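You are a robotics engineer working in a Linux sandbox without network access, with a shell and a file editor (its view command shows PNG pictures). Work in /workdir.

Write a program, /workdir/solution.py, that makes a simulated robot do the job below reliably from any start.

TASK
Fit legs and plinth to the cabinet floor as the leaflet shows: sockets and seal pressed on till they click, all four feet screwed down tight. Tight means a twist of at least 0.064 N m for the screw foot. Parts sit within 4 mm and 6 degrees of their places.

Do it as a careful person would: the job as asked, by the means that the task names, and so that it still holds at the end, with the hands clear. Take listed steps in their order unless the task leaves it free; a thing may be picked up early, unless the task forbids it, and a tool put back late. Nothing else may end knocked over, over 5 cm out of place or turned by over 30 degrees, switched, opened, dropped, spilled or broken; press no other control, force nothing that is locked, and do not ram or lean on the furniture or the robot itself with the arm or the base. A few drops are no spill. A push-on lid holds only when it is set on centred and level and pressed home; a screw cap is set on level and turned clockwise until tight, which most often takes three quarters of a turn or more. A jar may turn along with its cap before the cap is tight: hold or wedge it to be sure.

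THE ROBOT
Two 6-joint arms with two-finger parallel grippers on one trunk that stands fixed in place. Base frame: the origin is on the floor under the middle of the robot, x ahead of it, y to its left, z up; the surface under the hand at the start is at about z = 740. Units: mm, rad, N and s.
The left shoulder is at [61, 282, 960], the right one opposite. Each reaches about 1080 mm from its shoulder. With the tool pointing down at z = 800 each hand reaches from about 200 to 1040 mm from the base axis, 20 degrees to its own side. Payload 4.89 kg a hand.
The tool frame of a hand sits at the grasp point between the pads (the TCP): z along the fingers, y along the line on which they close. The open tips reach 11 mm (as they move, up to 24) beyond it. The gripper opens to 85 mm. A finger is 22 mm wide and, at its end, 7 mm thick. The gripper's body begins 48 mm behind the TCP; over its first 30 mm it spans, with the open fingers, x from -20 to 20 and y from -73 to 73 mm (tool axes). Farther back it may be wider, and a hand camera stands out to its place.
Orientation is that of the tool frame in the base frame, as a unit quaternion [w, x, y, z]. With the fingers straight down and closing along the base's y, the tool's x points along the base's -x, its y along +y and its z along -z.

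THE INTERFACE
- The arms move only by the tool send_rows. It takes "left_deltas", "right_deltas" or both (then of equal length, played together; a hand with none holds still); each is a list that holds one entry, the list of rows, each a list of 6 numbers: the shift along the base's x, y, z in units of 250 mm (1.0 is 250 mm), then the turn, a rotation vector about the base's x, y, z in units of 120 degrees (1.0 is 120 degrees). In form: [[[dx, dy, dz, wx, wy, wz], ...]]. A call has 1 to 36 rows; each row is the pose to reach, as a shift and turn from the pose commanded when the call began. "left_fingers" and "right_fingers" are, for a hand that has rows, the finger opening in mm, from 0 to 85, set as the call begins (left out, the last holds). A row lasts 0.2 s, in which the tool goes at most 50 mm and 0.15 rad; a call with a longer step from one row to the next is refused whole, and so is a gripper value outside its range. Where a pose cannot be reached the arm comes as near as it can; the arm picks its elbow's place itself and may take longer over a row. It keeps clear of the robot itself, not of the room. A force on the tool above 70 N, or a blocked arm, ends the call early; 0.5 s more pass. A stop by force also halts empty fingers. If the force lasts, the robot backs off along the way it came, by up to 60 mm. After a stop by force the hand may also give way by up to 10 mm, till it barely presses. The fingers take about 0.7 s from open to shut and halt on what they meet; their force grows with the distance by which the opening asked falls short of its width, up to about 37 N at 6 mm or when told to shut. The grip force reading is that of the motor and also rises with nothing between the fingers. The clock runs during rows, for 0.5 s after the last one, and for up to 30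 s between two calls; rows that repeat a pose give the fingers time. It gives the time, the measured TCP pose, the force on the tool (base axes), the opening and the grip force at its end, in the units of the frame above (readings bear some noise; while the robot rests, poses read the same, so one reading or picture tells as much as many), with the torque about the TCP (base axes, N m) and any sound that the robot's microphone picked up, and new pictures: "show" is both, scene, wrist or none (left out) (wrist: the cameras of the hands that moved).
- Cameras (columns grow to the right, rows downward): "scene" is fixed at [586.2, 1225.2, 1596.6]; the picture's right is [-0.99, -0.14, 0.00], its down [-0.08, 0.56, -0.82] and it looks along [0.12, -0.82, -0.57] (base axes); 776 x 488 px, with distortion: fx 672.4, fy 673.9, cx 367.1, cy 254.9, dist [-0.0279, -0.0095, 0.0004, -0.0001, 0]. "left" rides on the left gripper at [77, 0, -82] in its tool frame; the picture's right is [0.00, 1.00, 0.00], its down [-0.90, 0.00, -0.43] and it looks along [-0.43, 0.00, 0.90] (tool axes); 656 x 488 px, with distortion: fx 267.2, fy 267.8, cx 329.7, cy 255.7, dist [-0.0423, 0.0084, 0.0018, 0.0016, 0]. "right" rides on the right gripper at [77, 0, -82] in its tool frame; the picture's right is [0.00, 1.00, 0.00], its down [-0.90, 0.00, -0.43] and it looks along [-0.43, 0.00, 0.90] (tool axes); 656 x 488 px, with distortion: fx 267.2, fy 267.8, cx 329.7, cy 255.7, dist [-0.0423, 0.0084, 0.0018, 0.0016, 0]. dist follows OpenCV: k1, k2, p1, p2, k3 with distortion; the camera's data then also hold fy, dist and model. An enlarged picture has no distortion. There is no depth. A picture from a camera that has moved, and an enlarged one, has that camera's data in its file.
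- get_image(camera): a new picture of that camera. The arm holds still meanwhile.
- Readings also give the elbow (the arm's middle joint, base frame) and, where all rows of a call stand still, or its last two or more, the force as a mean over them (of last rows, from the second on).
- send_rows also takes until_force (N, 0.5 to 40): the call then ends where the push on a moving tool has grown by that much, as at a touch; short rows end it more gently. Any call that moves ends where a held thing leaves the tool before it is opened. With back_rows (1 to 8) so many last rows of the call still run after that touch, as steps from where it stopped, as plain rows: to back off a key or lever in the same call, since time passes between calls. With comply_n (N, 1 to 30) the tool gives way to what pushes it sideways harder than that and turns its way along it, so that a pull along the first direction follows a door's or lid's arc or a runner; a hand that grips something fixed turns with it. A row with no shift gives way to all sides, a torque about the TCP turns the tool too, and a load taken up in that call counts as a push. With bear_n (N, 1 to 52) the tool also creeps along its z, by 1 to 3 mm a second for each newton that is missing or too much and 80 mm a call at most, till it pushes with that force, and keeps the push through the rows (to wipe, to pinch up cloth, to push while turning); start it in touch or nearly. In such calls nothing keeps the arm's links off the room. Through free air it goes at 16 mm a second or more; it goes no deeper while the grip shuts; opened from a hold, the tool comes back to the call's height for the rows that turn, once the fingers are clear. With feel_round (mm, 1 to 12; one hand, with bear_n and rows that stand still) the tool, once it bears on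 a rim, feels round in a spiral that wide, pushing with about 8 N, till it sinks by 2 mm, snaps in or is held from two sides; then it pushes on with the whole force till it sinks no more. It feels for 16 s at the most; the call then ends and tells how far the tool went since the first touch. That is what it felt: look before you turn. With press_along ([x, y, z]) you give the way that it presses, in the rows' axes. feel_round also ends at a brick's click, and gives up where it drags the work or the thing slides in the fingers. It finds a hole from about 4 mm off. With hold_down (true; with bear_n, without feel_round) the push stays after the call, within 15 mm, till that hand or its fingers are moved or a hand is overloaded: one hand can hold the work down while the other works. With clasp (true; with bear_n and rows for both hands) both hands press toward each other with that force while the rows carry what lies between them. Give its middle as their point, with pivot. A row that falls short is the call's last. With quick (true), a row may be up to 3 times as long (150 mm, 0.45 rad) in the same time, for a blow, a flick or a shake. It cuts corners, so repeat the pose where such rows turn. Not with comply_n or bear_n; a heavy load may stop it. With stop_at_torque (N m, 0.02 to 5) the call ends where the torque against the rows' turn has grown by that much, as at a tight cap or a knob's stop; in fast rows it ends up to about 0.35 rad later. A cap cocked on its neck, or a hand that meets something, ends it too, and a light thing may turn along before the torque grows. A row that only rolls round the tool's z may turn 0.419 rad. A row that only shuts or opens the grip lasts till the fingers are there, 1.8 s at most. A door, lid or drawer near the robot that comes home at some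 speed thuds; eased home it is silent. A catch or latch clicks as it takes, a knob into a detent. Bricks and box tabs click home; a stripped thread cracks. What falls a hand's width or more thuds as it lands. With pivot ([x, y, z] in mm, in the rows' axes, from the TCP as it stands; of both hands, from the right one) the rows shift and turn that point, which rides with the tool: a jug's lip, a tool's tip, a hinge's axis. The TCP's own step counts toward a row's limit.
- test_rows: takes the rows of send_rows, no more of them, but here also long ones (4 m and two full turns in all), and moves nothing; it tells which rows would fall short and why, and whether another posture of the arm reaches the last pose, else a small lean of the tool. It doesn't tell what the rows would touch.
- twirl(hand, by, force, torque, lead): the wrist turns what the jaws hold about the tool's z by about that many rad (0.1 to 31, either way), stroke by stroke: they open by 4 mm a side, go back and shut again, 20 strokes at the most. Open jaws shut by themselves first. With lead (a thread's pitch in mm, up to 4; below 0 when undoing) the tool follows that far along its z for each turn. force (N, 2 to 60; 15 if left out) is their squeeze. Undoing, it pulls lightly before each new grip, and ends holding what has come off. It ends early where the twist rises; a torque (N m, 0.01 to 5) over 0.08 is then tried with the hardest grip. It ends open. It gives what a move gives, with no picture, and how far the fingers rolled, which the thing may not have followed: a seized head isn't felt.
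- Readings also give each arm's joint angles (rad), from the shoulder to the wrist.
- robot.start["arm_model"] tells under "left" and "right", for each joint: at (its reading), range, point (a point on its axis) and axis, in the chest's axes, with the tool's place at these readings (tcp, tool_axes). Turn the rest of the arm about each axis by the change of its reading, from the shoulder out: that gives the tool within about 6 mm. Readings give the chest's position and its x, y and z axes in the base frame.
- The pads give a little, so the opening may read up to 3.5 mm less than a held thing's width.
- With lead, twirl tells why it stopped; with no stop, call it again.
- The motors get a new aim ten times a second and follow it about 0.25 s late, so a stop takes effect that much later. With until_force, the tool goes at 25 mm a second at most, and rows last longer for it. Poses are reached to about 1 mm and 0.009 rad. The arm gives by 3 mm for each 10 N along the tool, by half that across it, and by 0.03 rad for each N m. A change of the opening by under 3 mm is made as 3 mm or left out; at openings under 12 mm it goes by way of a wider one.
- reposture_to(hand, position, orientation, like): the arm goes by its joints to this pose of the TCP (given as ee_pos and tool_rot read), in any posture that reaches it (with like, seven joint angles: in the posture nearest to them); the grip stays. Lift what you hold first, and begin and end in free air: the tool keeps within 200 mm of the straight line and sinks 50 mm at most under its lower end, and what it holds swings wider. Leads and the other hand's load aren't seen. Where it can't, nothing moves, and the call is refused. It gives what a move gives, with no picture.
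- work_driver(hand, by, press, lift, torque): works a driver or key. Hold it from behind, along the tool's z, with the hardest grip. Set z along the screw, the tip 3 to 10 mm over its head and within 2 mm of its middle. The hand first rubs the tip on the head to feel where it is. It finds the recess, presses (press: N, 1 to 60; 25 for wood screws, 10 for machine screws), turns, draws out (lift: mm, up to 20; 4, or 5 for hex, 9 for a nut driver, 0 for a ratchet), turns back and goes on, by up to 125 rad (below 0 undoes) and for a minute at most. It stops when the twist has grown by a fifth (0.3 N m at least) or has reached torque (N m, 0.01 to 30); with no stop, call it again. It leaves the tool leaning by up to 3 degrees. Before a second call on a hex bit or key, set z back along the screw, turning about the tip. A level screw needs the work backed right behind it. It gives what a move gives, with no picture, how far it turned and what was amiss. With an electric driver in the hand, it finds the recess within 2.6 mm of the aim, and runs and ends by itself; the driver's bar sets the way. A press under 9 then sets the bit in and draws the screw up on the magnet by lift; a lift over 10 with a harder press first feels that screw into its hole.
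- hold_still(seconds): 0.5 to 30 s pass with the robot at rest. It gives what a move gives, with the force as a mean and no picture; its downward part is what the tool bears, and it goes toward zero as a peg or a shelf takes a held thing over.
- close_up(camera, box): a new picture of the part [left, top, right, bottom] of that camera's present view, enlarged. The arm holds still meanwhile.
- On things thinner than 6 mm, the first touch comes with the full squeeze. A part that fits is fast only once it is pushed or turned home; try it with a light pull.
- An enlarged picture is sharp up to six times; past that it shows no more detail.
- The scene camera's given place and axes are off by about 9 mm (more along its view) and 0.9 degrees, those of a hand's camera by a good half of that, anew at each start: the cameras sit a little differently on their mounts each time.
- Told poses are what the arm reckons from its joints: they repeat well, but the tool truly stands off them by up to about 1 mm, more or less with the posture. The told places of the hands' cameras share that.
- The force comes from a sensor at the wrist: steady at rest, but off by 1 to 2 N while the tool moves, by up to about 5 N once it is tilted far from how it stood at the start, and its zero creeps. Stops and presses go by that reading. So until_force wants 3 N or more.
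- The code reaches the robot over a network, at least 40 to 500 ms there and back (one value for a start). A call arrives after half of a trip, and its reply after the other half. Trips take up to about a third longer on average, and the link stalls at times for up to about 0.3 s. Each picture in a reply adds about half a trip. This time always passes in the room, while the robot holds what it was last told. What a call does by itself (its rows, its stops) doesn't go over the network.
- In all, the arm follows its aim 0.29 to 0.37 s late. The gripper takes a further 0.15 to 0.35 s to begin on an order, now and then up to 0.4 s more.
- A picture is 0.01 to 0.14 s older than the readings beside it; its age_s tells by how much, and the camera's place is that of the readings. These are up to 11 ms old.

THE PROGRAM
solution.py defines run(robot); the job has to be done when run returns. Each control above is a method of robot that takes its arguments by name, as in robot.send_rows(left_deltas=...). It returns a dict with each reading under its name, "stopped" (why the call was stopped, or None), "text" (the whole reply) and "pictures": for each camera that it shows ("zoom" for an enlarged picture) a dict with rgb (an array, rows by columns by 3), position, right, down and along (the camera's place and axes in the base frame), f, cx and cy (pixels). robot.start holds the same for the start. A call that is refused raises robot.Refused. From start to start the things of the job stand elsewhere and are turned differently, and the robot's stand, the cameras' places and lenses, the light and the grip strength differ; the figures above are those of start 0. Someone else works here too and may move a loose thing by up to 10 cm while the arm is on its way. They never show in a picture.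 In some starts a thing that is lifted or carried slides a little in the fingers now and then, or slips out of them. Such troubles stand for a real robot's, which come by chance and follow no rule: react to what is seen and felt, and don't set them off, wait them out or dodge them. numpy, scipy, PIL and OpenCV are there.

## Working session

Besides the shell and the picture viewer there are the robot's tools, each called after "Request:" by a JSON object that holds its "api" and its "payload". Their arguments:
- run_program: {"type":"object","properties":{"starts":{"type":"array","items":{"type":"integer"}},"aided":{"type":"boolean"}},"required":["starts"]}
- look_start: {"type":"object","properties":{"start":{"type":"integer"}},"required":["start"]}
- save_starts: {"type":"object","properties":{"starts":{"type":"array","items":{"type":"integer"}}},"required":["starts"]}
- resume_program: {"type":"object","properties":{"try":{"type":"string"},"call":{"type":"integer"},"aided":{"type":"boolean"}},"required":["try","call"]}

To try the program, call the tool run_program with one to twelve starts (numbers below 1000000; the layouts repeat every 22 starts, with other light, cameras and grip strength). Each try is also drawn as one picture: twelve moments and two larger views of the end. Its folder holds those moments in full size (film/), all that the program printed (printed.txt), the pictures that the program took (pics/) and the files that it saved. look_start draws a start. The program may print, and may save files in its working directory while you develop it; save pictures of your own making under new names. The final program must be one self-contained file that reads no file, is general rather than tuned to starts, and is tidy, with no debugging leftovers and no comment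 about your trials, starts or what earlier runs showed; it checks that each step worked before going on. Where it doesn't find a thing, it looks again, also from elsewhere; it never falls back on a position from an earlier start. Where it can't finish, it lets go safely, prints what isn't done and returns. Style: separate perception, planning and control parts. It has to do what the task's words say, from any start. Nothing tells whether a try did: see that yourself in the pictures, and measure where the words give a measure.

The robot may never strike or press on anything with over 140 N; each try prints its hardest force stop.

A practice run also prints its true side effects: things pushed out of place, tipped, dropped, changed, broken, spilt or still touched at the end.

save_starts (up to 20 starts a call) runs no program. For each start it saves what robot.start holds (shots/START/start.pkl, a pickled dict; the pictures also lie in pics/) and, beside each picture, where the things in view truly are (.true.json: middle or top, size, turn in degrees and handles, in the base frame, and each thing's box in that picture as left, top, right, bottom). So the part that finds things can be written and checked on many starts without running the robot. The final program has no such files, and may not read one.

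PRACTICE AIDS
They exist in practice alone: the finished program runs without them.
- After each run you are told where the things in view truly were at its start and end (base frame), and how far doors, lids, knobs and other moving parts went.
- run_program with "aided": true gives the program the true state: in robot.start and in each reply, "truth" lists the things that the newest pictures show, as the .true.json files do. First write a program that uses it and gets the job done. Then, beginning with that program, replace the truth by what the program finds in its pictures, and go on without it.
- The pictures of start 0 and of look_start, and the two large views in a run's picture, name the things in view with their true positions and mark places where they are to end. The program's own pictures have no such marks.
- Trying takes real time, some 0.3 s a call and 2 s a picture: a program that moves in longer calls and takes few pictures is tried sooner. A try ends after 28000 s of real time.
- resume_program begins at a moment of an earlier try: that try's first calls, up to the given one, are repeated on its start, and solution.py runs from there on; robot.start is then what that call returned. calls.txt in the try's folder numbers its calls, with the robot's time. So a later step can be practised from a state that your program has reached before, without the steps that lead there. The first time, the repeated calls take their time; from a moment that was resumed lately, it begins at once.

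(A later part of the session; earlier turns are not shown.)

```bash
cd /workdir && ls -la . src dev runs && cat src/a_geometry.py
```

```text
.:
total 36
drwxr-xr-x  8 agent agent 4096 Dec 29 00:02 .
drwxr-xr-x 22 root  root  4096 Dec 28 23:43 ..
drwxr-xr-x  2 agent agent 4096 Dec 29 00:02 dev
drwxr-xr-x  2 agent agent 4096 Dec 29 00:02 pics
drwxr-xr-x 11 agent agent 4096 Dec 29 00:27 runs
drwxr-xr-x 42 agent agent 4096 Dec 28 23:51 shots
-rw-r--r--  1 agent agent 3464 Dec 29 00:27 solution.py
drwxr-xr-x  2 agent agent 4096 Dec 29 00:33 src
drwxr-xr-x  3 agent agent 4096 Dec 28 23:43 start0

dev:
total 40
drwxr-xr-x 2 agent agent 4096 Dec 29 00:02 .
drwxr-xr-x 8 agent agent 4096 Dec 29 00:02 ..
-rw-r--r-- 1 agent agent 2880 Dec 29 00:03 base.py
-rw-r--r-- 1 agent agent 1445 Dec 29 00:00 cal1.py
-rw-r--r-- 1 agent agent 1729 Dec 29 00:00 cam.py
-rw-r--r-- 1 agent agent  224 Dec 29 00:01 corr0.npy
-rw-r--r-- 1 agent agent 1335 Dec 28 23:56 kin.py
-rw-r--r-- 1 agent agent  465 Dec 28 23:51 listtruth.py
-rw-r--r-- 1 agent agent 1330 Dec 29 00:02 meas.py
-rw-r--r-- 1 agent agent  824 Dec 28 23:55 sheet.py

runs:
total 44
drwxr-xr-x 11 agent agent 4096 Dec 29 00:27 .
drwxr-xr-x  8 agent agent 4096 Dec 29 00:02 ..
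drwxr-xr-x  3 agent agent 4096 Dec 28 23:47 002_start1
drwxr-xr-x  4 agent agent 4096 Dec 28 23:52 004_start0
drwxr-xr-x  4 agent agent 4096 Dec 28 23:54 005_start0
drwxr-xr-x  4 agent agent 4096 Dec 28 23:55 006_start0
drwxr-xr-x  4 agent agent 4096 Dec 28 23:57 007_start0
drwxr-xr-x  4 agent agent 4096 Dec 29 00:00 008_start0
drwxr-xr-x  4 agent agent 4096 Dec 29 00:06 009_start0
drwxr-xr-x  4 agent agent 4096 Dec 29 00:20 010_start0
drwxr-xr-x  4 agent agent 4096 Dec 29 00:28 011_start0

src:
total 28
drwxr-xr-x 2 agent agent  4096 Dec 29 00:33 .
drwxr-xr-x 8 agent agent  4096 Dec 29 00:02 ..
-rw-r--r-- 1 agent agent 18574 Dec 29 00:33 a_geometry.py
"""Fit the legs and the plinth to a cabinet floor, in the order of the leaflet.

The file has five parts: geometry (shapes of the kit and of the robot), perception (finding
things in pictures), planning (grasps, regrasps and paths), control (moving the arms) and the
job itself. Lengths are in mm, and a pose is a 4 x 4 matrix.
"""
import functools
import heapq
import itertools
from dataclasses import dataclass

import cv2
import numpy as np
from scipy import ndimage, optimize
from scipy.spatial.transform import Rotation

# ======================================================================================
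# Geometry
# ======================================================================================

inv = np.linalg.inv
norm = np.linalg.norm
UP = np.array([0.0, 0.0, 1.0])


def shift(x=0.0, y=0.0, z=0.0):
    pose = np.eye(4)
    pose[:3, 3] = x, y, z
    return pose


def spin(rotvec):
    pose = np.eye(4)
    pose[:3, :3] = Rotation.from_rotvec(rotvec).as_matrix()
    return pose


def turn(axis, degrees):
    return spin(np.radians(degrees) * np.eye(3)["xyz".index(axis)])


def apply(pose, points):
    """Points (M, 3) carried by one pose, or by each of a stack of poses."""
    return points @ np.swapaxes(pose[..., :3, :3], -1, -2) + pose[..., None, :3, 3]


def nudge(pose, twist, about):
    """The pose shifted by twist[:3] and turned by twist[3:] about a point."""
    return shift(*(about + twist[:3])) @ spin(twist[3:]) @ shift(*-about) @ pose


def turn_between(a, b):
    """Rotation vector, in base axes, that takes the axes of pose a to those of pose b."""
    return Rotation.from_matrix(b[:3, :3] @ a[:3, :3].T).as_rotvec()


def blend(a, b, share):
    pose = spin(share * turn_between(a, b)) @ a
    pose[:3, 3] = a[:3, 3] + share * (b[:3, 3] - a[:3, 3])
    return pose


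def heading(pose):
    return np.degrees(np.arctan2(pose[1, 0], pose[0, 0]))


def lean(pose):
    return np.degrees(np.arccos(np.clip(pose[..., 2, 2], -1, 1)))


def grid(*axes):
    return np.stack(np.meshgrid(*axes, indexing="ij"), -1).reshape(-1, len(axes))


def spaced(low, high, step):
    return np.linspace(low, high, int(np.ceil(abs(high - low) / step)) + 1)


def circle(radius, step):
    angles = spaced(0, 2 * np.pi, min(step / radius, 0.8))[:-1]
    return np.c_[np.cos(angles), np.sin(angles), np.zeros(len(angles))]


class Solids:
    """A set of boxes and round rods, each with a frame of its own."""

    def __init__(self, frames=(), halves=(), rounds=()):
        self.frames = np.reshape(frames, (-1, 4, 4)).astype(float)
        self.halves = np.reshape(halves, (-1, 3)).astype(float)
        self.rounds = np.array(rounds, bool)

    def __add__(self, other):
        return Solids(np.concatenate([self.frames, other.frames]),
                      np.concatenate([self.halves, other.halves]),
                      np.concatenate([self.rounds, other.rounds]))

    def __iter__(self):
        return zip(self.frames, self.halves, self.rounds)

    def moved(self, pose):
        return Solids(pose @ self.frames, self.halves, self.rounds)

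    def grown(self, by):
        return Solids(self.frames, self.halves + by, self.rounds)

    def local(self, points):
        return (points - self.frames[:, None, :3, 3]) @ self.frames[:, :3, :3]

    def distances(self, points):
        """Signed distance of each point (columns) from each solid (rows)."""
        p = np.abs(self.local(points))
        p[self.rounds, :, 0] = np.hypot(p[self.rounds, :, 0], p[self.rounds, :, 1])
        p[self.rounds, :, 1] = -1e6
        p -= self.halves[:, None]
        return norm(np.maximum(p, 0), axis=2) + np.minimum(p.max(2), 0)

    def distance(self, points):
        return self.distances(points).min(0, initial=1e3)

    def near(self, point, reach):
        keep = self.distances(point[None])[:, 0] < reach
        return Solids(self.frames[keep], self.halves[keep], self.rounds[keep])

    def hide(self, points, eye):
        """Which of the points these solids hide from the eye."""
        start = self.local(points)
        way = self.local(eye[None]) - start
        way[np.abs(way) < 1e-9] = 1e-9
        a, b = (-self.halves[:, None] - start) / way, (self.halves[:, None] - start) / way
        enter, leave = np.minimum(a, b), np.maximum(a, b)
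        s, w = start[self.rounds, :, :2], way[self.rounds, :, :2]
        square = (w * w).sum(2)
        middle = -(s * w).sum(2) / square
        chord = middle ** 2 - ((s * s).sum(2) - self.halves[self.rounds, :1] ** 2) / square
        chord = np.sign(chord) * np.sqrt(np.abs(chord))
        enter[self.rounds, :, :2] = (middle - chord)[..., None]
        leave[self.rounds, :, :2] = (middle + chord)[..., None]
        return (np.maximum(enter.max(2), 0) < np.minimum(leave.min(2), 1)).any(0)

    def corners(self):
        """For each solid, points whose convex hull it is."""
        for frame, half, is_round in self:
            if is_round:
                ring = circle(1, 0.4)
                unit = np.r_[ring + UP, ring - UP]
            else:
                unit = grid((-1, 1), (-1, 1), (-1, 1))
            yield apply(frame, unit * half)

    def skin(self, step):
        """Points spread over the outer surface."""
        found = []
        for frame, half, is_round in self:
            if is_round:
                ring = circle(half[0], step) * half[0]
                points = np.concatenate([ring + UP * z for z in spaced(-half[2], half[2], step)]
                                        + [np.array([UP, -UP]) * half[2]])
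            else:
                points = grid(*(spaced(-h, h, step) for h in half))
                points = points[(np.abs(points) > half - 1e-6).any(1)]
            found.append(apply(frame, points))
        points = np.concatenate(found)
        return points[self.distance(points) > -0.5]


def box(x0, x1, y0, y1, z0, z1):
    low, high = np.array([x0, y0, z0]), np.array([x1, y1, z1])
    return Solids(shift(*(low + high) / 2), np.abs(high - low) / 2, [False])


def rod(radius, z0, z1, x=0.0, y=0.0):
    return Solids(shift(x, y, (z0 + z1) / 2), [radius, radius, (z1 - z0) / 2], [True])


def rod_between(a, b, radius):
    way = (b - a) / norm(b - a)
    frame = shift(*a)
    frame[:3, :3] = Rotation.align_vectors(way, UP)[0].as_matrix()
    return rod(radius, 0, norm(b - a)).moved(frame)


def joined(solids):
    return sum(solids, Solids())


def line_edge(a, b, step=3.0):
    """Edge samples are rows of a point and the direction of the edge there."""
    a, b = np.array(a, float), np.array(b, float)
    count = max(2, int(norm(b - a) / step))
    points = a + np.outer((np.arange(count) + 1) / (count + 1), b - a)
    return np.c_[points, np.tile((b - a) / norm(b - a), (count, 1))]


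def round_edge(radius, z, x=0.0, y=0.0, step=3.0):
    ring = circle(radius, step)
    return np.c_[ring * radius + (x, y, z), np.cross(UP, ring)]


def square_edge(x0, x1, y0, y1, z, step=3.0):
    ends = [(x0, y0, z), (x1, y0, z), (x1, y1, z), (x0, y1, z)]
    return np.concatenate([line_edge(ends[i - 1], ends[i], step) for i in range(4)])


def box_edges(x0, x1, y0, y1, z0, z1, step=3.0):
    posts = [line_edge((x, y, z0), (x, y, z1), step) for x in (x0, x1) for y in (y0, y1)]
    return np.concatenate(posts + [square_edge(x0, x1, y0, y1, z, step) for z in (z0, z1)])


class Shape:
    """What a kind of thing looks like and what room it takes, in its own frame."""

    def __init__(self, name, tone, solids, edges, barrels=(), folds=1, bore=None):
        self.name, self.tone, self.solids = name, tone, solids
        self.edges = np.concatenate(edges)
        self.barrels = barrels        # (x, y, radius, z0, z1) of round walls seen in outline
        self.folds = folds            # turns about z that look the same; 0 if it is round
        self.bore = bore or Solids()  # room inside the solids that is in fact empty
        corners = np.concatenate(list(solids.corners()))
        self.middle = (corners.min(0) + corners.max(0)) / 2
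        self.radius = norm(corners - self.middle, axis=1).max()
        self.skin = solids.skin(max(7.0, self.radius / 12))

    def twins(self):
        """The turns of the frame that leave the thing as it is."""
        count = self.folds or 12
        return np.array([turn("z", 360 * i / count) for i in range(count)])

    def outline(self, eye):
        """All edge samples for an eye at this place, hidden ones included."""
        found = [self.edges]
        for x, y, radius, z0, z1 in self.barrels:
            away = np.hypot(eye[0] - x, eye[1] - y)
            if away > 1.2 * radius:
                toward, spread = np.arctan2(eye[1] - y, eye[0] - x), np.arccos(radius / away)
                for angle in (toward - spread, toward + spread):
                    at = x + radius * np.cos(angle), y + radius * np.sin(angle)
                    found.append(line_edge((*at, z0), (*at, z1), 2.0))
        return np.concatenate(found)


# The origin of a part is on its axis at its lower face, and z points up as the part is fitted.
SOCKET = Shape(
    "leg socket", "grey",
    box(-33, 33, -25, 25, 0, 5) + rod(22, 5, 29) + rod(21, 29, 30)
    + rod(4.7, -10, 0, x=-20) + rod(4.7, -10, 0, x=20),
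    [box_edges(-32.8, 32.8, -24.8, 24.8, 0.3, 4.7), round_edge(21, 30),
     square_edge(-11.25, 11.25, -11.25, 11.25, 30, 1.5)],
    barrels=[(0, 0, 22, 5, 29)], folds=2)
TUBE = Shape(
    "leg tube", "grey", box(-11, 11, -11, 11, 0, 24) + rod(16, 24, 98) + rod(14, 98, 100),
    [box_edges(-10.8, 10.8, -10.8, 10.8, 0.2, 24, 1.5), round_edge(16, 24), round_edge(14, 100)],
    barrels=[(0, 0, 16, 24, 78), (0, 0, 15.8, 78, 98)], folds=4)
CLIP = Shape(
    "plinth clip", "red",
    rod(21, 0, 14) + box(20, 47, -6.5, 6.5, 0, 8) + rod(4, 8, 19, x=40) + rod(1.5, 19, 24, x=40),
    [round_edge(21, 0), round_edge(21, 14), round_edge(16.5, 14), round_edge(1.5, 24, x=40),
     box_edges(20, 46.8, -6.3, 6.3, 0.2, 7.8, 2.0)],
    barrels=[(0, 0, 21, 0, 14), (40, 0, 4, 8, 19)], bore=rod(16.5, -20, 34))
FOOT = Shape(
    "screw foot", "grey", rod(20, 0, 22) + rod(26.7, 22, 34),
    [round_edge(20, 0), round_edge(26.7, 22), round_edge(26.7, 34), round_edge(4, 34, step=1.5)],
    barrels=[(0, 0, 20, 0, 22), (0, 0, 26.7, 22, 34)], folds=0)
BOARD = Shape(
    "plinth board", "blue",
    box(-150, 150, -8, 8, 0, 115)
    + joined(box(x - 14, x + 14, 8, 36, 39, 45) + box(x - 14, x + 14, 8, 10, 45, 64)
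             for x in (-100, 100)),
    [box_edges(-149.8, 149.8, -7.8, 7.8, 0.2, 114.8, 6.0)]
    + [box_edges(x - 14, x + 14, 8, 36, 39, 45) for x in (-100, 100)])
SEAL = Shape(
    "plinth seal", "white", box(-150, 150, -11.5, 11.5, 0, 14),
    [box_edges(-149.8, 149.8, -11.3, 11.3, 0.2, 13.8, 4.0)], folds=2)

# The floor's origin is the middle of its upper face, with x toward the yellow stripe.
LEGS = [(x, y) for x in (45, -85) for y in (-100, 100)]
HOLES = np.array([(x, y + side, 0.0) for x, y in LEGS for side in (-20, 20)])
STRIPE = (103.5, 118.5)
FLOOR = Shape(
    "cabinet floor", "white", box(-130, 130, -150, 150, -18, 0),
    [square_edge(-130, 130, -150, 150, 0, 10.0)]
    + [line_edge((x, -150, 0), (x, 150, 0), 12.0) for x in STRIPE]
    + [round_edge(5, 0, x, y) for x, y, _ in HOLES])
LEAFLET = Shape(
    "leaflet", "white", box(0, 297, -210, 210, -3, 0).moved(turn("y", -60)),
    [np.c_[apply(turn("y", -60), e[:, :3]), apply(turn("y", -60), e[:, 3:])]
     for e in [square_edge(0, 297, -210, 210, 0, 10.0)]])

# What stands fixed around the floor, in the floor's frame.
BENCH_Z, TRAY_Z = -30.0, -18.0
BENCH = box(-205, 495, -600, 600, -90, BENCH_Z)
TRAY = box(-165, 165, -445, 445, BENCH_Z, TRAY_Z)
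FIXTURES = (
    joined(box(x - 4, x + 4, y - 28, y + 28, TRAY_Z, -6)
           for x in (-141, -109, -56, -24) for y in (300, 400))
    + box(30, 150, 289, 421, TRAY_Z, 5)
    + joined(box(x * 100, x * 141, y * 151, y * 161, TRAY_Z, -7)
             + box(x * 131, x * 141, y * 118, y * 161, TRAY_Z, -7)
             for x in (-1, 1) for y in (-1, 1))
    + joined(box(x - 10, x + 10, y - 5, y + 5, TRAY_Z, 12)
             for x in (-125, 125) for y in (-432, -404)))

# Where each part belongs, in the floor's frame.
SEATS = {
    SOCKET: [shift(x, y, 0) @ turn("z", 90) for x, y in LEGS],
    TUBE: [shift(x, y, 8) for x, y in LEGS],
    CLIP: [shift(x, y, 30) for x, y in LEGS[:2]],
    FOOT: [shift(x, y, 86) for x, y in LEGS],
    BOARD: [shift(111, 0, 0) @ turn("z", 90)],
    SEAL: [shift(111, 0, 104) @ turn("z", 90)],
}

FINGERS_DOWN = turn("y", 180)
WIDE_OPEN = 85.0


def finger_reach(gap):
    """How far the finger tips reach beyond the TCP; the linkage swings them out as they shut."""
    return 24 - 57.15 * (0.995 - np.sqrt(1 - (gap / 114.3 - 0.1) ** 2))


def slanted_link(y0, z0, y1, z1, half_width, half_thickness):
    length = np.hypot(y1 - y0, z1 - z0)
    link = box(-half_width, half_width, -half_thickness, half_thickness, -5, length + 5)
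    return link.moved(shift(0, y0, z0) @ spin([np.arctan2(y0 - y1, z1 - z0), 0, 0]))


@functools.lru_cache(maxsize=None)
def finger_solids(gap):
    """Both fingers with their links, in the tool's frame."""
    tip, pad = finger_reach(gap), gap / 2
    elbow = np.interp(gap, (16, 50, 85), (58, 66, 64)), np.interp(gap, (16, 85), (-68, -86))
    finger = (box(-11, 11, pad, pad + 7, tip - 38, tip)
              + box(-11, 11, pad + 7, pad + 13, tip - 42, tip - 6)
              + box(-14, 14, pad + 2, pad + 33, tip - 57, tip - 40)
              + slanted_link(13, -77, pad + 8, tip - 45, 20, 6)
              + slanted_link(*elbow, pad + 27, tip - 52, 12, 7))
    return finger + finger.moved(turn("z", 180))


PALM = box(-20, 20, -42, 42, -103, -62) + box(-20, 20, -20, 20, -62, -46)
HAND_BODY = (rod(39, -195, -103) + box(-56, -30, -16, 16, -120, -82)
             + box(-14, 14, -14, 14, -28, 0).moved(shift(77, 0, -82) @ turn("y", -25.5))
             + box(38, 75, -8, 8, -127, -100))


@functools.lru_cache(maxsize=None)
def hand_solids(gap):
    return finger_solids(gap) + PALM + HAND_BODY


@functools.lru_cache(maxsize=None)
def hand_skin(gap):
    """Points on the hand, close together at the finger tips."""
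    fingers = finger_solids(gap)
    fine = fingers.skin(7.5)
    coarse = (fingers + PALM + HAND_BODY).skin(20.0)
    return np.r_[fine[fine[:, 2] > finger_reach(gap) - 24], coarse]


class Kinematics:
    """Closed-form kinematics of one arm, with the elbow up and the wrist as at the start."""

    FREE = [0, 1, 3, 4, 5, 6]

    def __init__(self, start, side):
        model = start["arm_model"][side]
        points = np.array(model["point"])[self.FREE]
        axes = np.array(model["axis"])[self.FREE]
        self.sign = 1.0 if side == "left" else -1.0
        self.base = points[0] + start["chest position"]
        self.limits = np.array(model["range"])[self.FREE]
        across = axes[1] / norm(axes[1])
        steps = np.diff(points, axis=0)
        self.upper, self.fore, _, self.link = norm(np.cross(steps[1:], across), axis=1)
        self.offset = (points[4] - points[0]) @ across
        self.link = abs(steps[4] @ axes[4])
        self.tool = abs((np.array(model["tcp"]) - points[4]) @ axes[5])

    def solve(self, poses):
        """Joint angles for a stack of poses, and the room (mm) that is left to the arm's reach.

        The room is negative where a pose is out of reach or beyond a joint's range.
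        """
        wrist = poses[..., :3, 3] - self.tool * poses[..., :3, 2] - self.base
        radius = np.maximum(np.hypot(wrist[..., 0], wrist[..., 1]), abs(self.offset) + 1)
        head = np.arctan2(wrist[..., 1], wrist[..., 0]) - np.arcsin(self.offset / radius)
        cos, sin = np.cos(head)[..., None], np.sin(head)[..., None]
        ahead = cos * poses[..., 0, :3] + sin * poses[..., 1, :3]
        aside = cos * poses[..., 1, :3] - sin * poses[..., 0, :3]
        axes = np.stack([ahead, aside, poses[..., 2, :3]], -2)
        x, z = axes[..., 0], axes[..., 2]
        bend = np.arccos(np.clip(-self.sign * z[..., 1], -1, 1))
        pitch = np.arctan2(-z[..., 0], -z[..., 2])
        back = np.stack([-np.cos(pitch), 0 * pitch, np.sin(pitch)], -1)
        roll = np.arctan2((x * np.cross(z, back)).sum(-1), (x * back).sum(-1))
        out = np.sqrt(radius ** 2 - self.offset ** 2) + self.link * back[..., 0]
        high = wrist[..., 2] + self.link * back[..., 2]
        span = np.hypot(out, high)
        elbow = np.arccos(np.clip((span ** 2 - self.upper ** 2 - self.fore ** 2)
                                  / (2 * self.upper * self.fore), -1, 1))
        shoulder = np.arctan2(out, high) - np.arctan2(self.fore * np.sin(elbow),
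                                                      self.upper + self.fore * np.cos(elbow))
        joints = np.stack([-self.sign * head, shoulder, elbow, shoulder + elbow - pitch, bend,
                           -self.sign * roll], -1)
        spare = np.minimum(joints - self.limits[:, 0], self.limits[:, 1] - joints)
        allowed = ((np.delete(spare, 2, -1).min(-1) > 0.1) & (np.sin(bend) > 0.3)
                   & (joints[..., 3] > 0.45) & (elbow < 2.5))
        return joints, np.where(allowed, self.upper + self.fore - 0.3 - span, -1e3)

    def chain(self, joints):
        """The tool's pose, and the corners of the arm from the shoulder to the wrist."""
        q = joints
        frame = shift(*self.base) @ spin([0, 0, -self.sign * q[0]])
        frame = frame @ spin([0, q[1], 0])
        corners = [(frame @ (0, self.offset, 0, 1))[:3]]
        frame = frame @ shift(z=self.upper)
        corners += [(frame @ (0, self.offset, 0, 1))[:3], frame[:3, 3]]
        frame = frame @ spin([0, q[2], 0]) @ shift(z=self.fore)
        corners.append(frame[:3, 3])
        frame = frame @ shift(y=self.offset) @ spin([0, -q[3], 0])
        corners.append(frame[:3, 3])
        frame = frame @ shift(x=self.link) @ spin([self.sign * (q[4] - np.pi / 2), 0, 0])
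        corners.append(frame[:3, 3])
        tool = frame @ FINGERS_DOWN @ spin([0, 0, -self.sign * q[5]]) @ shift(z=self.tool)
        corners.append((tool @ (0, 0, -195, 1))[:3])
        return tool, np.array(corners)

    def balls(self, joints):
        """Centres and radii of balls that hold the arm, the hand apart."""
        _, corners = self.chain(joints)
        centres, radii = [], []
        for a, b, count, radius in zip(corners, corners[1:], (6, 3, 8, 3, 3, 2),
                                       (70, 70, 58, 56, 56, 56)):
            centres.append(np.linspace(a, b, count))
            radii += [radius] * count
        return np.concatenate(centres), np.array(radii, float)
```

```bash
cd /workdir && cat dev/base.py dev/cam.py dev/cal1.py dev/meas.py dev/sheet.py dev/listtruth.py
```

```text
import numpy as np, cv2, pickle, os
from scipy.spatial.transform import Rotation as Rot
def q2R(q): return Rot.from_quat([q[1],q[2],q[3],q[0]]).as_matrix()
def Rz(a): return Rot.from_rotvec([0,0,a]).as_matrix()
def Ry(a): return Rot.from_rotvec([0,a,0]).as_matrix()
def Rx(a): return Rot.from_rotvec([a,0,0]).as_matrix()
DOWN=np.diag([-1.,1,-1])
class Arm:
    def __init__(s,robot,side):
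        s.r=robot; s.side=side
        s.p=np.array(robot.start[side+'_ee_pos'],float); s.R=q2R(robot.start[side+'_tool_rot']); s.last=robot.start
    def rows(s,poses):
        return [list((p-s.p)/250)+list(Rot.from_matrix(R@s.R.T).as_rotvec()/np.radians(120)) for p,R in poses]
    def go(s,p,R=None,fingers=None,step=45,rstep=0.14,hold=0,**kw):
        p=np.array(p,float); R=s.R if R is None else R
        rv=Rot.from_matrix(R@s.R.T).as_rotvec()
        n=int(max(1,np.ceil(np.linalg.norm(p-s.p)/step),np.ceil(np.linalg.norm(rv)/rstep)))
        poses=[(s.p+(p-s.p)*(i+1)/n,Rot.from_rotvec(rv*(i+1)/n).as_matrix()@s.R) for i in range(n)]+[(p,R)]*hold
        while poses:
            ch,poses=poses[:36],poses[36:]
            a={s.side+'_deltas':[[[float(x) for x in r] for r in s.rows(ch)]]}
            if fingers is not None: a[s.side+'_fingers']=fingers
            k=dict(kw)
            if poses: k.pop('show',None)
            r=s.r.send_rows(**a,**k); s.last=r
            if r['stopped']:
                s.p=np.array(r[s.side+'_ee_pos'],float); s.R=q2R(r[s.side+'_tool_rot']); print('STOP',r['stopped']); return r
            s.p,s.R=ch[-1]
            if 'out of reach' in r['text']:
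                print('REACH',p); s.p=np.array(r[s.side+'_ee_pos'],float); s.R=q2R(r[s.side+'_tool_rot']); return r
        return r
def save(name,pic):
    cv2.imwrite(name+'.png',pic['rgb'][:,:,::-1]); pickle.dump(pic,open(name+'.pkl','wb'))

def zoom_at(robot,side,pic,P,size):
    d=np.array(P,float)-pic['position']; z=d@pic['along']
    x=(d@pic['right'])/z; y=(d@pic['down'])/z; k=1-0.04*(x*x+y*y)
    u=pic['cx']+pic['f']*x*k; v=pic['cy']+pic['f']*y*k
    w=max(56,size*pic['f']/z/2); h=w*0.744
    u=np.clip(u,w,656-w); v=np.clip(v,h,488-h)
    return robot.close_up(camera=side,box=[int(u-w),int(v-h),int(u+w),int(v+h)])
def brief(r,side,tag=''):
    known=('clock','left_','right_','chest','left joints','right joints')
    extra=[l for l in r['text'].split('\n') if not l.startswith(known)]
    print(tag,r['clock'],r[side+'_ee_pos'],'F',r[side+'_force'],'M',r[side+'_moment'],'gap',r[side+'_finger_gap'],r[side+'_finger_force'],'|',r['stopped'],extra)
def truth(r,name):
    print('   ',[(t['centre'],t['yaw'],t['tilt']) for t in r.get('truth',[]) if name in t['name']])
def sync(A,r):
    A.p=np.array(r[A.side+'_ee_pos'],float); A.R=q2R(r[A.side+'_tool_rot'])
def still(A,n,tag,**k):
    r=A.r.send_rows(**{A.side+'_deltas':[[[0.]*6]*n]},**k); brief(r,A.side,tag); return r
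import numpy as np,cv2,json,glob
from scipy.spatial.transform import Rotation as Rot
from scipy.optimize import least_squares
np.set_printoptions(precision=2,suppress=True,linewidth=160)
class Cam:
    def __init__(s,f,corr=np.zeros(6)):
        d=json.load(open(f[:-4]+'.json')); s.im=cv2.imread(f); s.d=d
        s.R0=Rot.from_matrix(np.array([d['right'],d['down'],d['along']]).T).as_matrix(); s.p0=np.array(d['position'])
        s.K=np.array([[d['f'],0,d['cx']],[0,d.get('fy',d['f']),d['cy']],[0,0,1]]); s.dist=np.array(d.get('dist',np.zeros(5)),float); s.set(corr)
    def set(s,c):
        s.p=s.p0+s.R0@c[:3]; s.R=s.R0@Rot.from_rotvec(c[3:6]/1000).as_matrix()
    def proj(s,P):
        X=(np.atleast_2d(P)-s.p)@s.R
        return cv2.projectPoints(X,np.zeros(3),np.zeros(3),s.K,s.dist)[0][:,0]
    def ray(s,uv):
        x=cv2.undistortPoints(np.array(uv,float).reshape(-1,1,2),s.K,s.dist)[:,0]
        return np.c_[x,np.ones(len(x))]@s.R.T
    def hit(s,uv,z,ax=2):
        r=s.ray(uv); return s.p+r*((z-s.p[ax])/r[:,ax])[:,None]
def holes(c):
    g=cv2.cvtColor(c.im,cv2.COLOR_BGR2GRAY).astype(np.float32)
    bg=cv2.morphologyEx(g,cv2.MORPH_CLOSE,cv2.getStructuringElement(cv2.MORPH_ELLIPSE,(25,25)))
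    m=(g<0.7*bg).astype(np.uint8); n,l,st,ce=cv2.connectedComponentsWithStats(m); out=[]
    for i in range(1,n):
        x,y,w,h,a=st[i]
        if not(12<a<400) or a<0.55*w*h: continue
        P=c.hit(ce[i],770)[0]
        if not(660<P[0]<900 and abs(P[1]+30)<145): continue
        sl=np.s_[max(0,y-2):y+h+2,max(0,x-2):x+w+2]; W=np.clip((0.92-g[sl]/bg[sl])/0.4,0,1); yy,xx=np.mgrid[sl]
        if W.shape!=yy.shape: continue
        out.append(((W*xx).sum()/W.sum(),(W*yy).sum()/W.sum()))
    return np.array(out)
import sys; sys.path.insert(0,'dev')
from cam import *
H=np.array([[x,y,770.] for x in (710,840) for y in (-150,-110,50,90)])
obs=[]
for side,n in (('left',0),('right',1)):
    for f in sorted(glob.glob(f'runs/008_start0/pics/*{side}.png'))[1:7]:
        c=Cam(f); h=holes(c); P=c.hit(h,770)
        if len(obs)==0: print(P)
        for uv,p in zip(h,P):
            d=np.linalg.norm(H-p,axis=1)
            if d.min()<17: obs.append((c,n,d.argmin(),uv))
def res(x):
    r=[]
    for c,n,i,uv in obs:
        c.set(x[6*n:6*n+6]); r.append(c.proj(x[12:36].reshape(8,3)[i])[0]-uv)
    return np.concatenate(r)
s=least_squares(res,np.r_[np.zeros(12),H.ravel()],loss='soft_l1',f_scale=0.5)
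print(len(obs),s.x[:12].reshape(2,6),'\n',s.x[12:].reshape(8,3),np.std(s.fun))
r=s.fun.reshape(-1,2)
for c in dict.fromkeys(o[0] for o in obs):
    k=[i for i,o in enumerate(obs) if o[0] is c]; print(len(k),r[k].mean(0),r[k].std(0))
np.save('dev/corr0.npy',s.x[:12].reshape(2,6))
for fixed in (0,1,2):
    def res(x):
        r=[]
        for c,n,i,uv in obs:
            c.set(x[6*n:6*n+6]); q=c.proj(H[i]+x[12+3*n:15+3*n]*(fixed!=1))[0]
            if fixed==2: q=(q-c.K[:2,2])*(1+x[18+n]/1000)+c.K[:2,2]
            r.append(q-uv)
        return np.concatenate(r)
    s=least_squares(res,np.zeros(20),loss='cauchy',f_scale=0.4)
    print(s.x[:12].reshape(2,6),s.x[12:],np.median(abs(s.fun)))
    if fixed==1: np.save('dev/corr0.npy',s.x[:12].reshape(2,6))
import sys; sys.path.insert(0,'dev')
from cam import *
CORR={'left':np.array([-2.79,1.32,-0.46,8.57,-0.64,2.18]),'right':np.array([2.59,0.58,-2.65,8.2,-3.24,1.99])}
OFF={'left':np.array([0.58,-0.52,-0.78]),'right':np.array([0.41,-0.94,-0.37])}
def cam(run,n,side):
    f=glob.glob(f'runs/{run}/pics/{n:03d}_*.png')[0]; c=Cam(f,CORR[side]); c.p=c.p-OFF[side]; return c
def ortho(c,ax,val,lo,hi,s):
    """picture warped on the plane axis=val; lo,hi over the two other axes; s px per mm, grid every 10 mm"""
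    o=[i for i in range(3) if i!=ax]
    a=np.arange(lo[0],hi[0],1/s); b=np.arange(lo[1],hi[1],1/s); A,B=np.meshgrid(a,b)
    P=np.zeros((A.size,3)); P[:,ax]=val; P[:,o[0]]=A.ravel(); P[:,o[1]]=B.ravel()
    uv=c.proj(P).astype(np.float32).reshape(*A.shape,2); im=cv2.remap(c.im,uv[...,0],uv[...,1],cv2.INTER_CUBIC)
    im=(255*(im/255.)**0.7).astype(np.uint8); ov=im.copy(); st=10 if s>2.5 else 50
    for t in range(int(np.ceil(lo[0]/st))*st,int(hi[0]),st):
        x=int(round((t-lo[0])*s)); cv2.line(ov,(x,0),(x,9999),(0,255,0),1); cv2.putText(im,str(t),(x+1,10),0,0.33,(255,0,255),1)
    for t in range(int(np.ceil(lo[1]/st))*st,int(hi[1]),st):
        y=int(round((t-lo[1])*s)); cv2.line(ov,(0,y),(9999,y),(0,255,0),1); cv2.putText(im,str(t),(0,y-1),0,0.33,(255,0,255),1)
    return cv2.addWeighted(im,0.75,ov,0.25,0)
import cv2,numpy as np,sys
def sheet(fs,out,cols=3,w=656,h=490,flip=False):
    ims=[]
    for f in fs:
        im=cv2.imread(f) if isinstance(f,str) else f
        s=min(w/im.shape[1],h/im.shape[0]); im=cv2.resize(im,(min(w,int(im.shape[1]*s)),min(h,int(im.shape[0]*s))),interpolation=cv2.INTER_AREA)
        if flip: im=im[::-1,::-1].copy()
        c=np.zeros((h,w,3),np.uint8); c[:im.shape[0],:im.shape[1]]=im
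        if isinstance(f,str): cv2.putText(c,'/'.join(f.split('/')[-3:])[-34:],(3,13),0,0.45,(0,255,255),1)
        ims.append(c)
    while len(ims)%cols: ims.append(np.zeros((h,w,3),np.uint8))
    cv2.imwrite(out,np.vstack([np.hstack(ims[i:i+cols]) for i in range(0,len(ims),cols)]))
if __name__=='__main__':
    cols=int(sys.argv[2]); w=int(sys.argv[3])
    sheet(sys.argv[4:],sys.argv[1],cols,w,int(w*0.746))
import json,glob,sys
for s in range(int(sys.argv[1]),int(sys.argv[2])):
    seen={}
    for f in glob.glob(f'shots/{s}/pics/*.true.json'):
        for t in json.load(open(f))['things']:
            seen[(t['name'],tuple(t['centre']))]=t
    print('start',s)
    by={}
    for k in sorted(seen):
        t=seen[k]
        by.setdefault(t['name'],[]).append('(%d,%d,%d y%d t%d)'%(*t['centre'],t['yaw'],t['tilt']))
    for n,v in by.items(): print('  ',n,' '.join(v))
```

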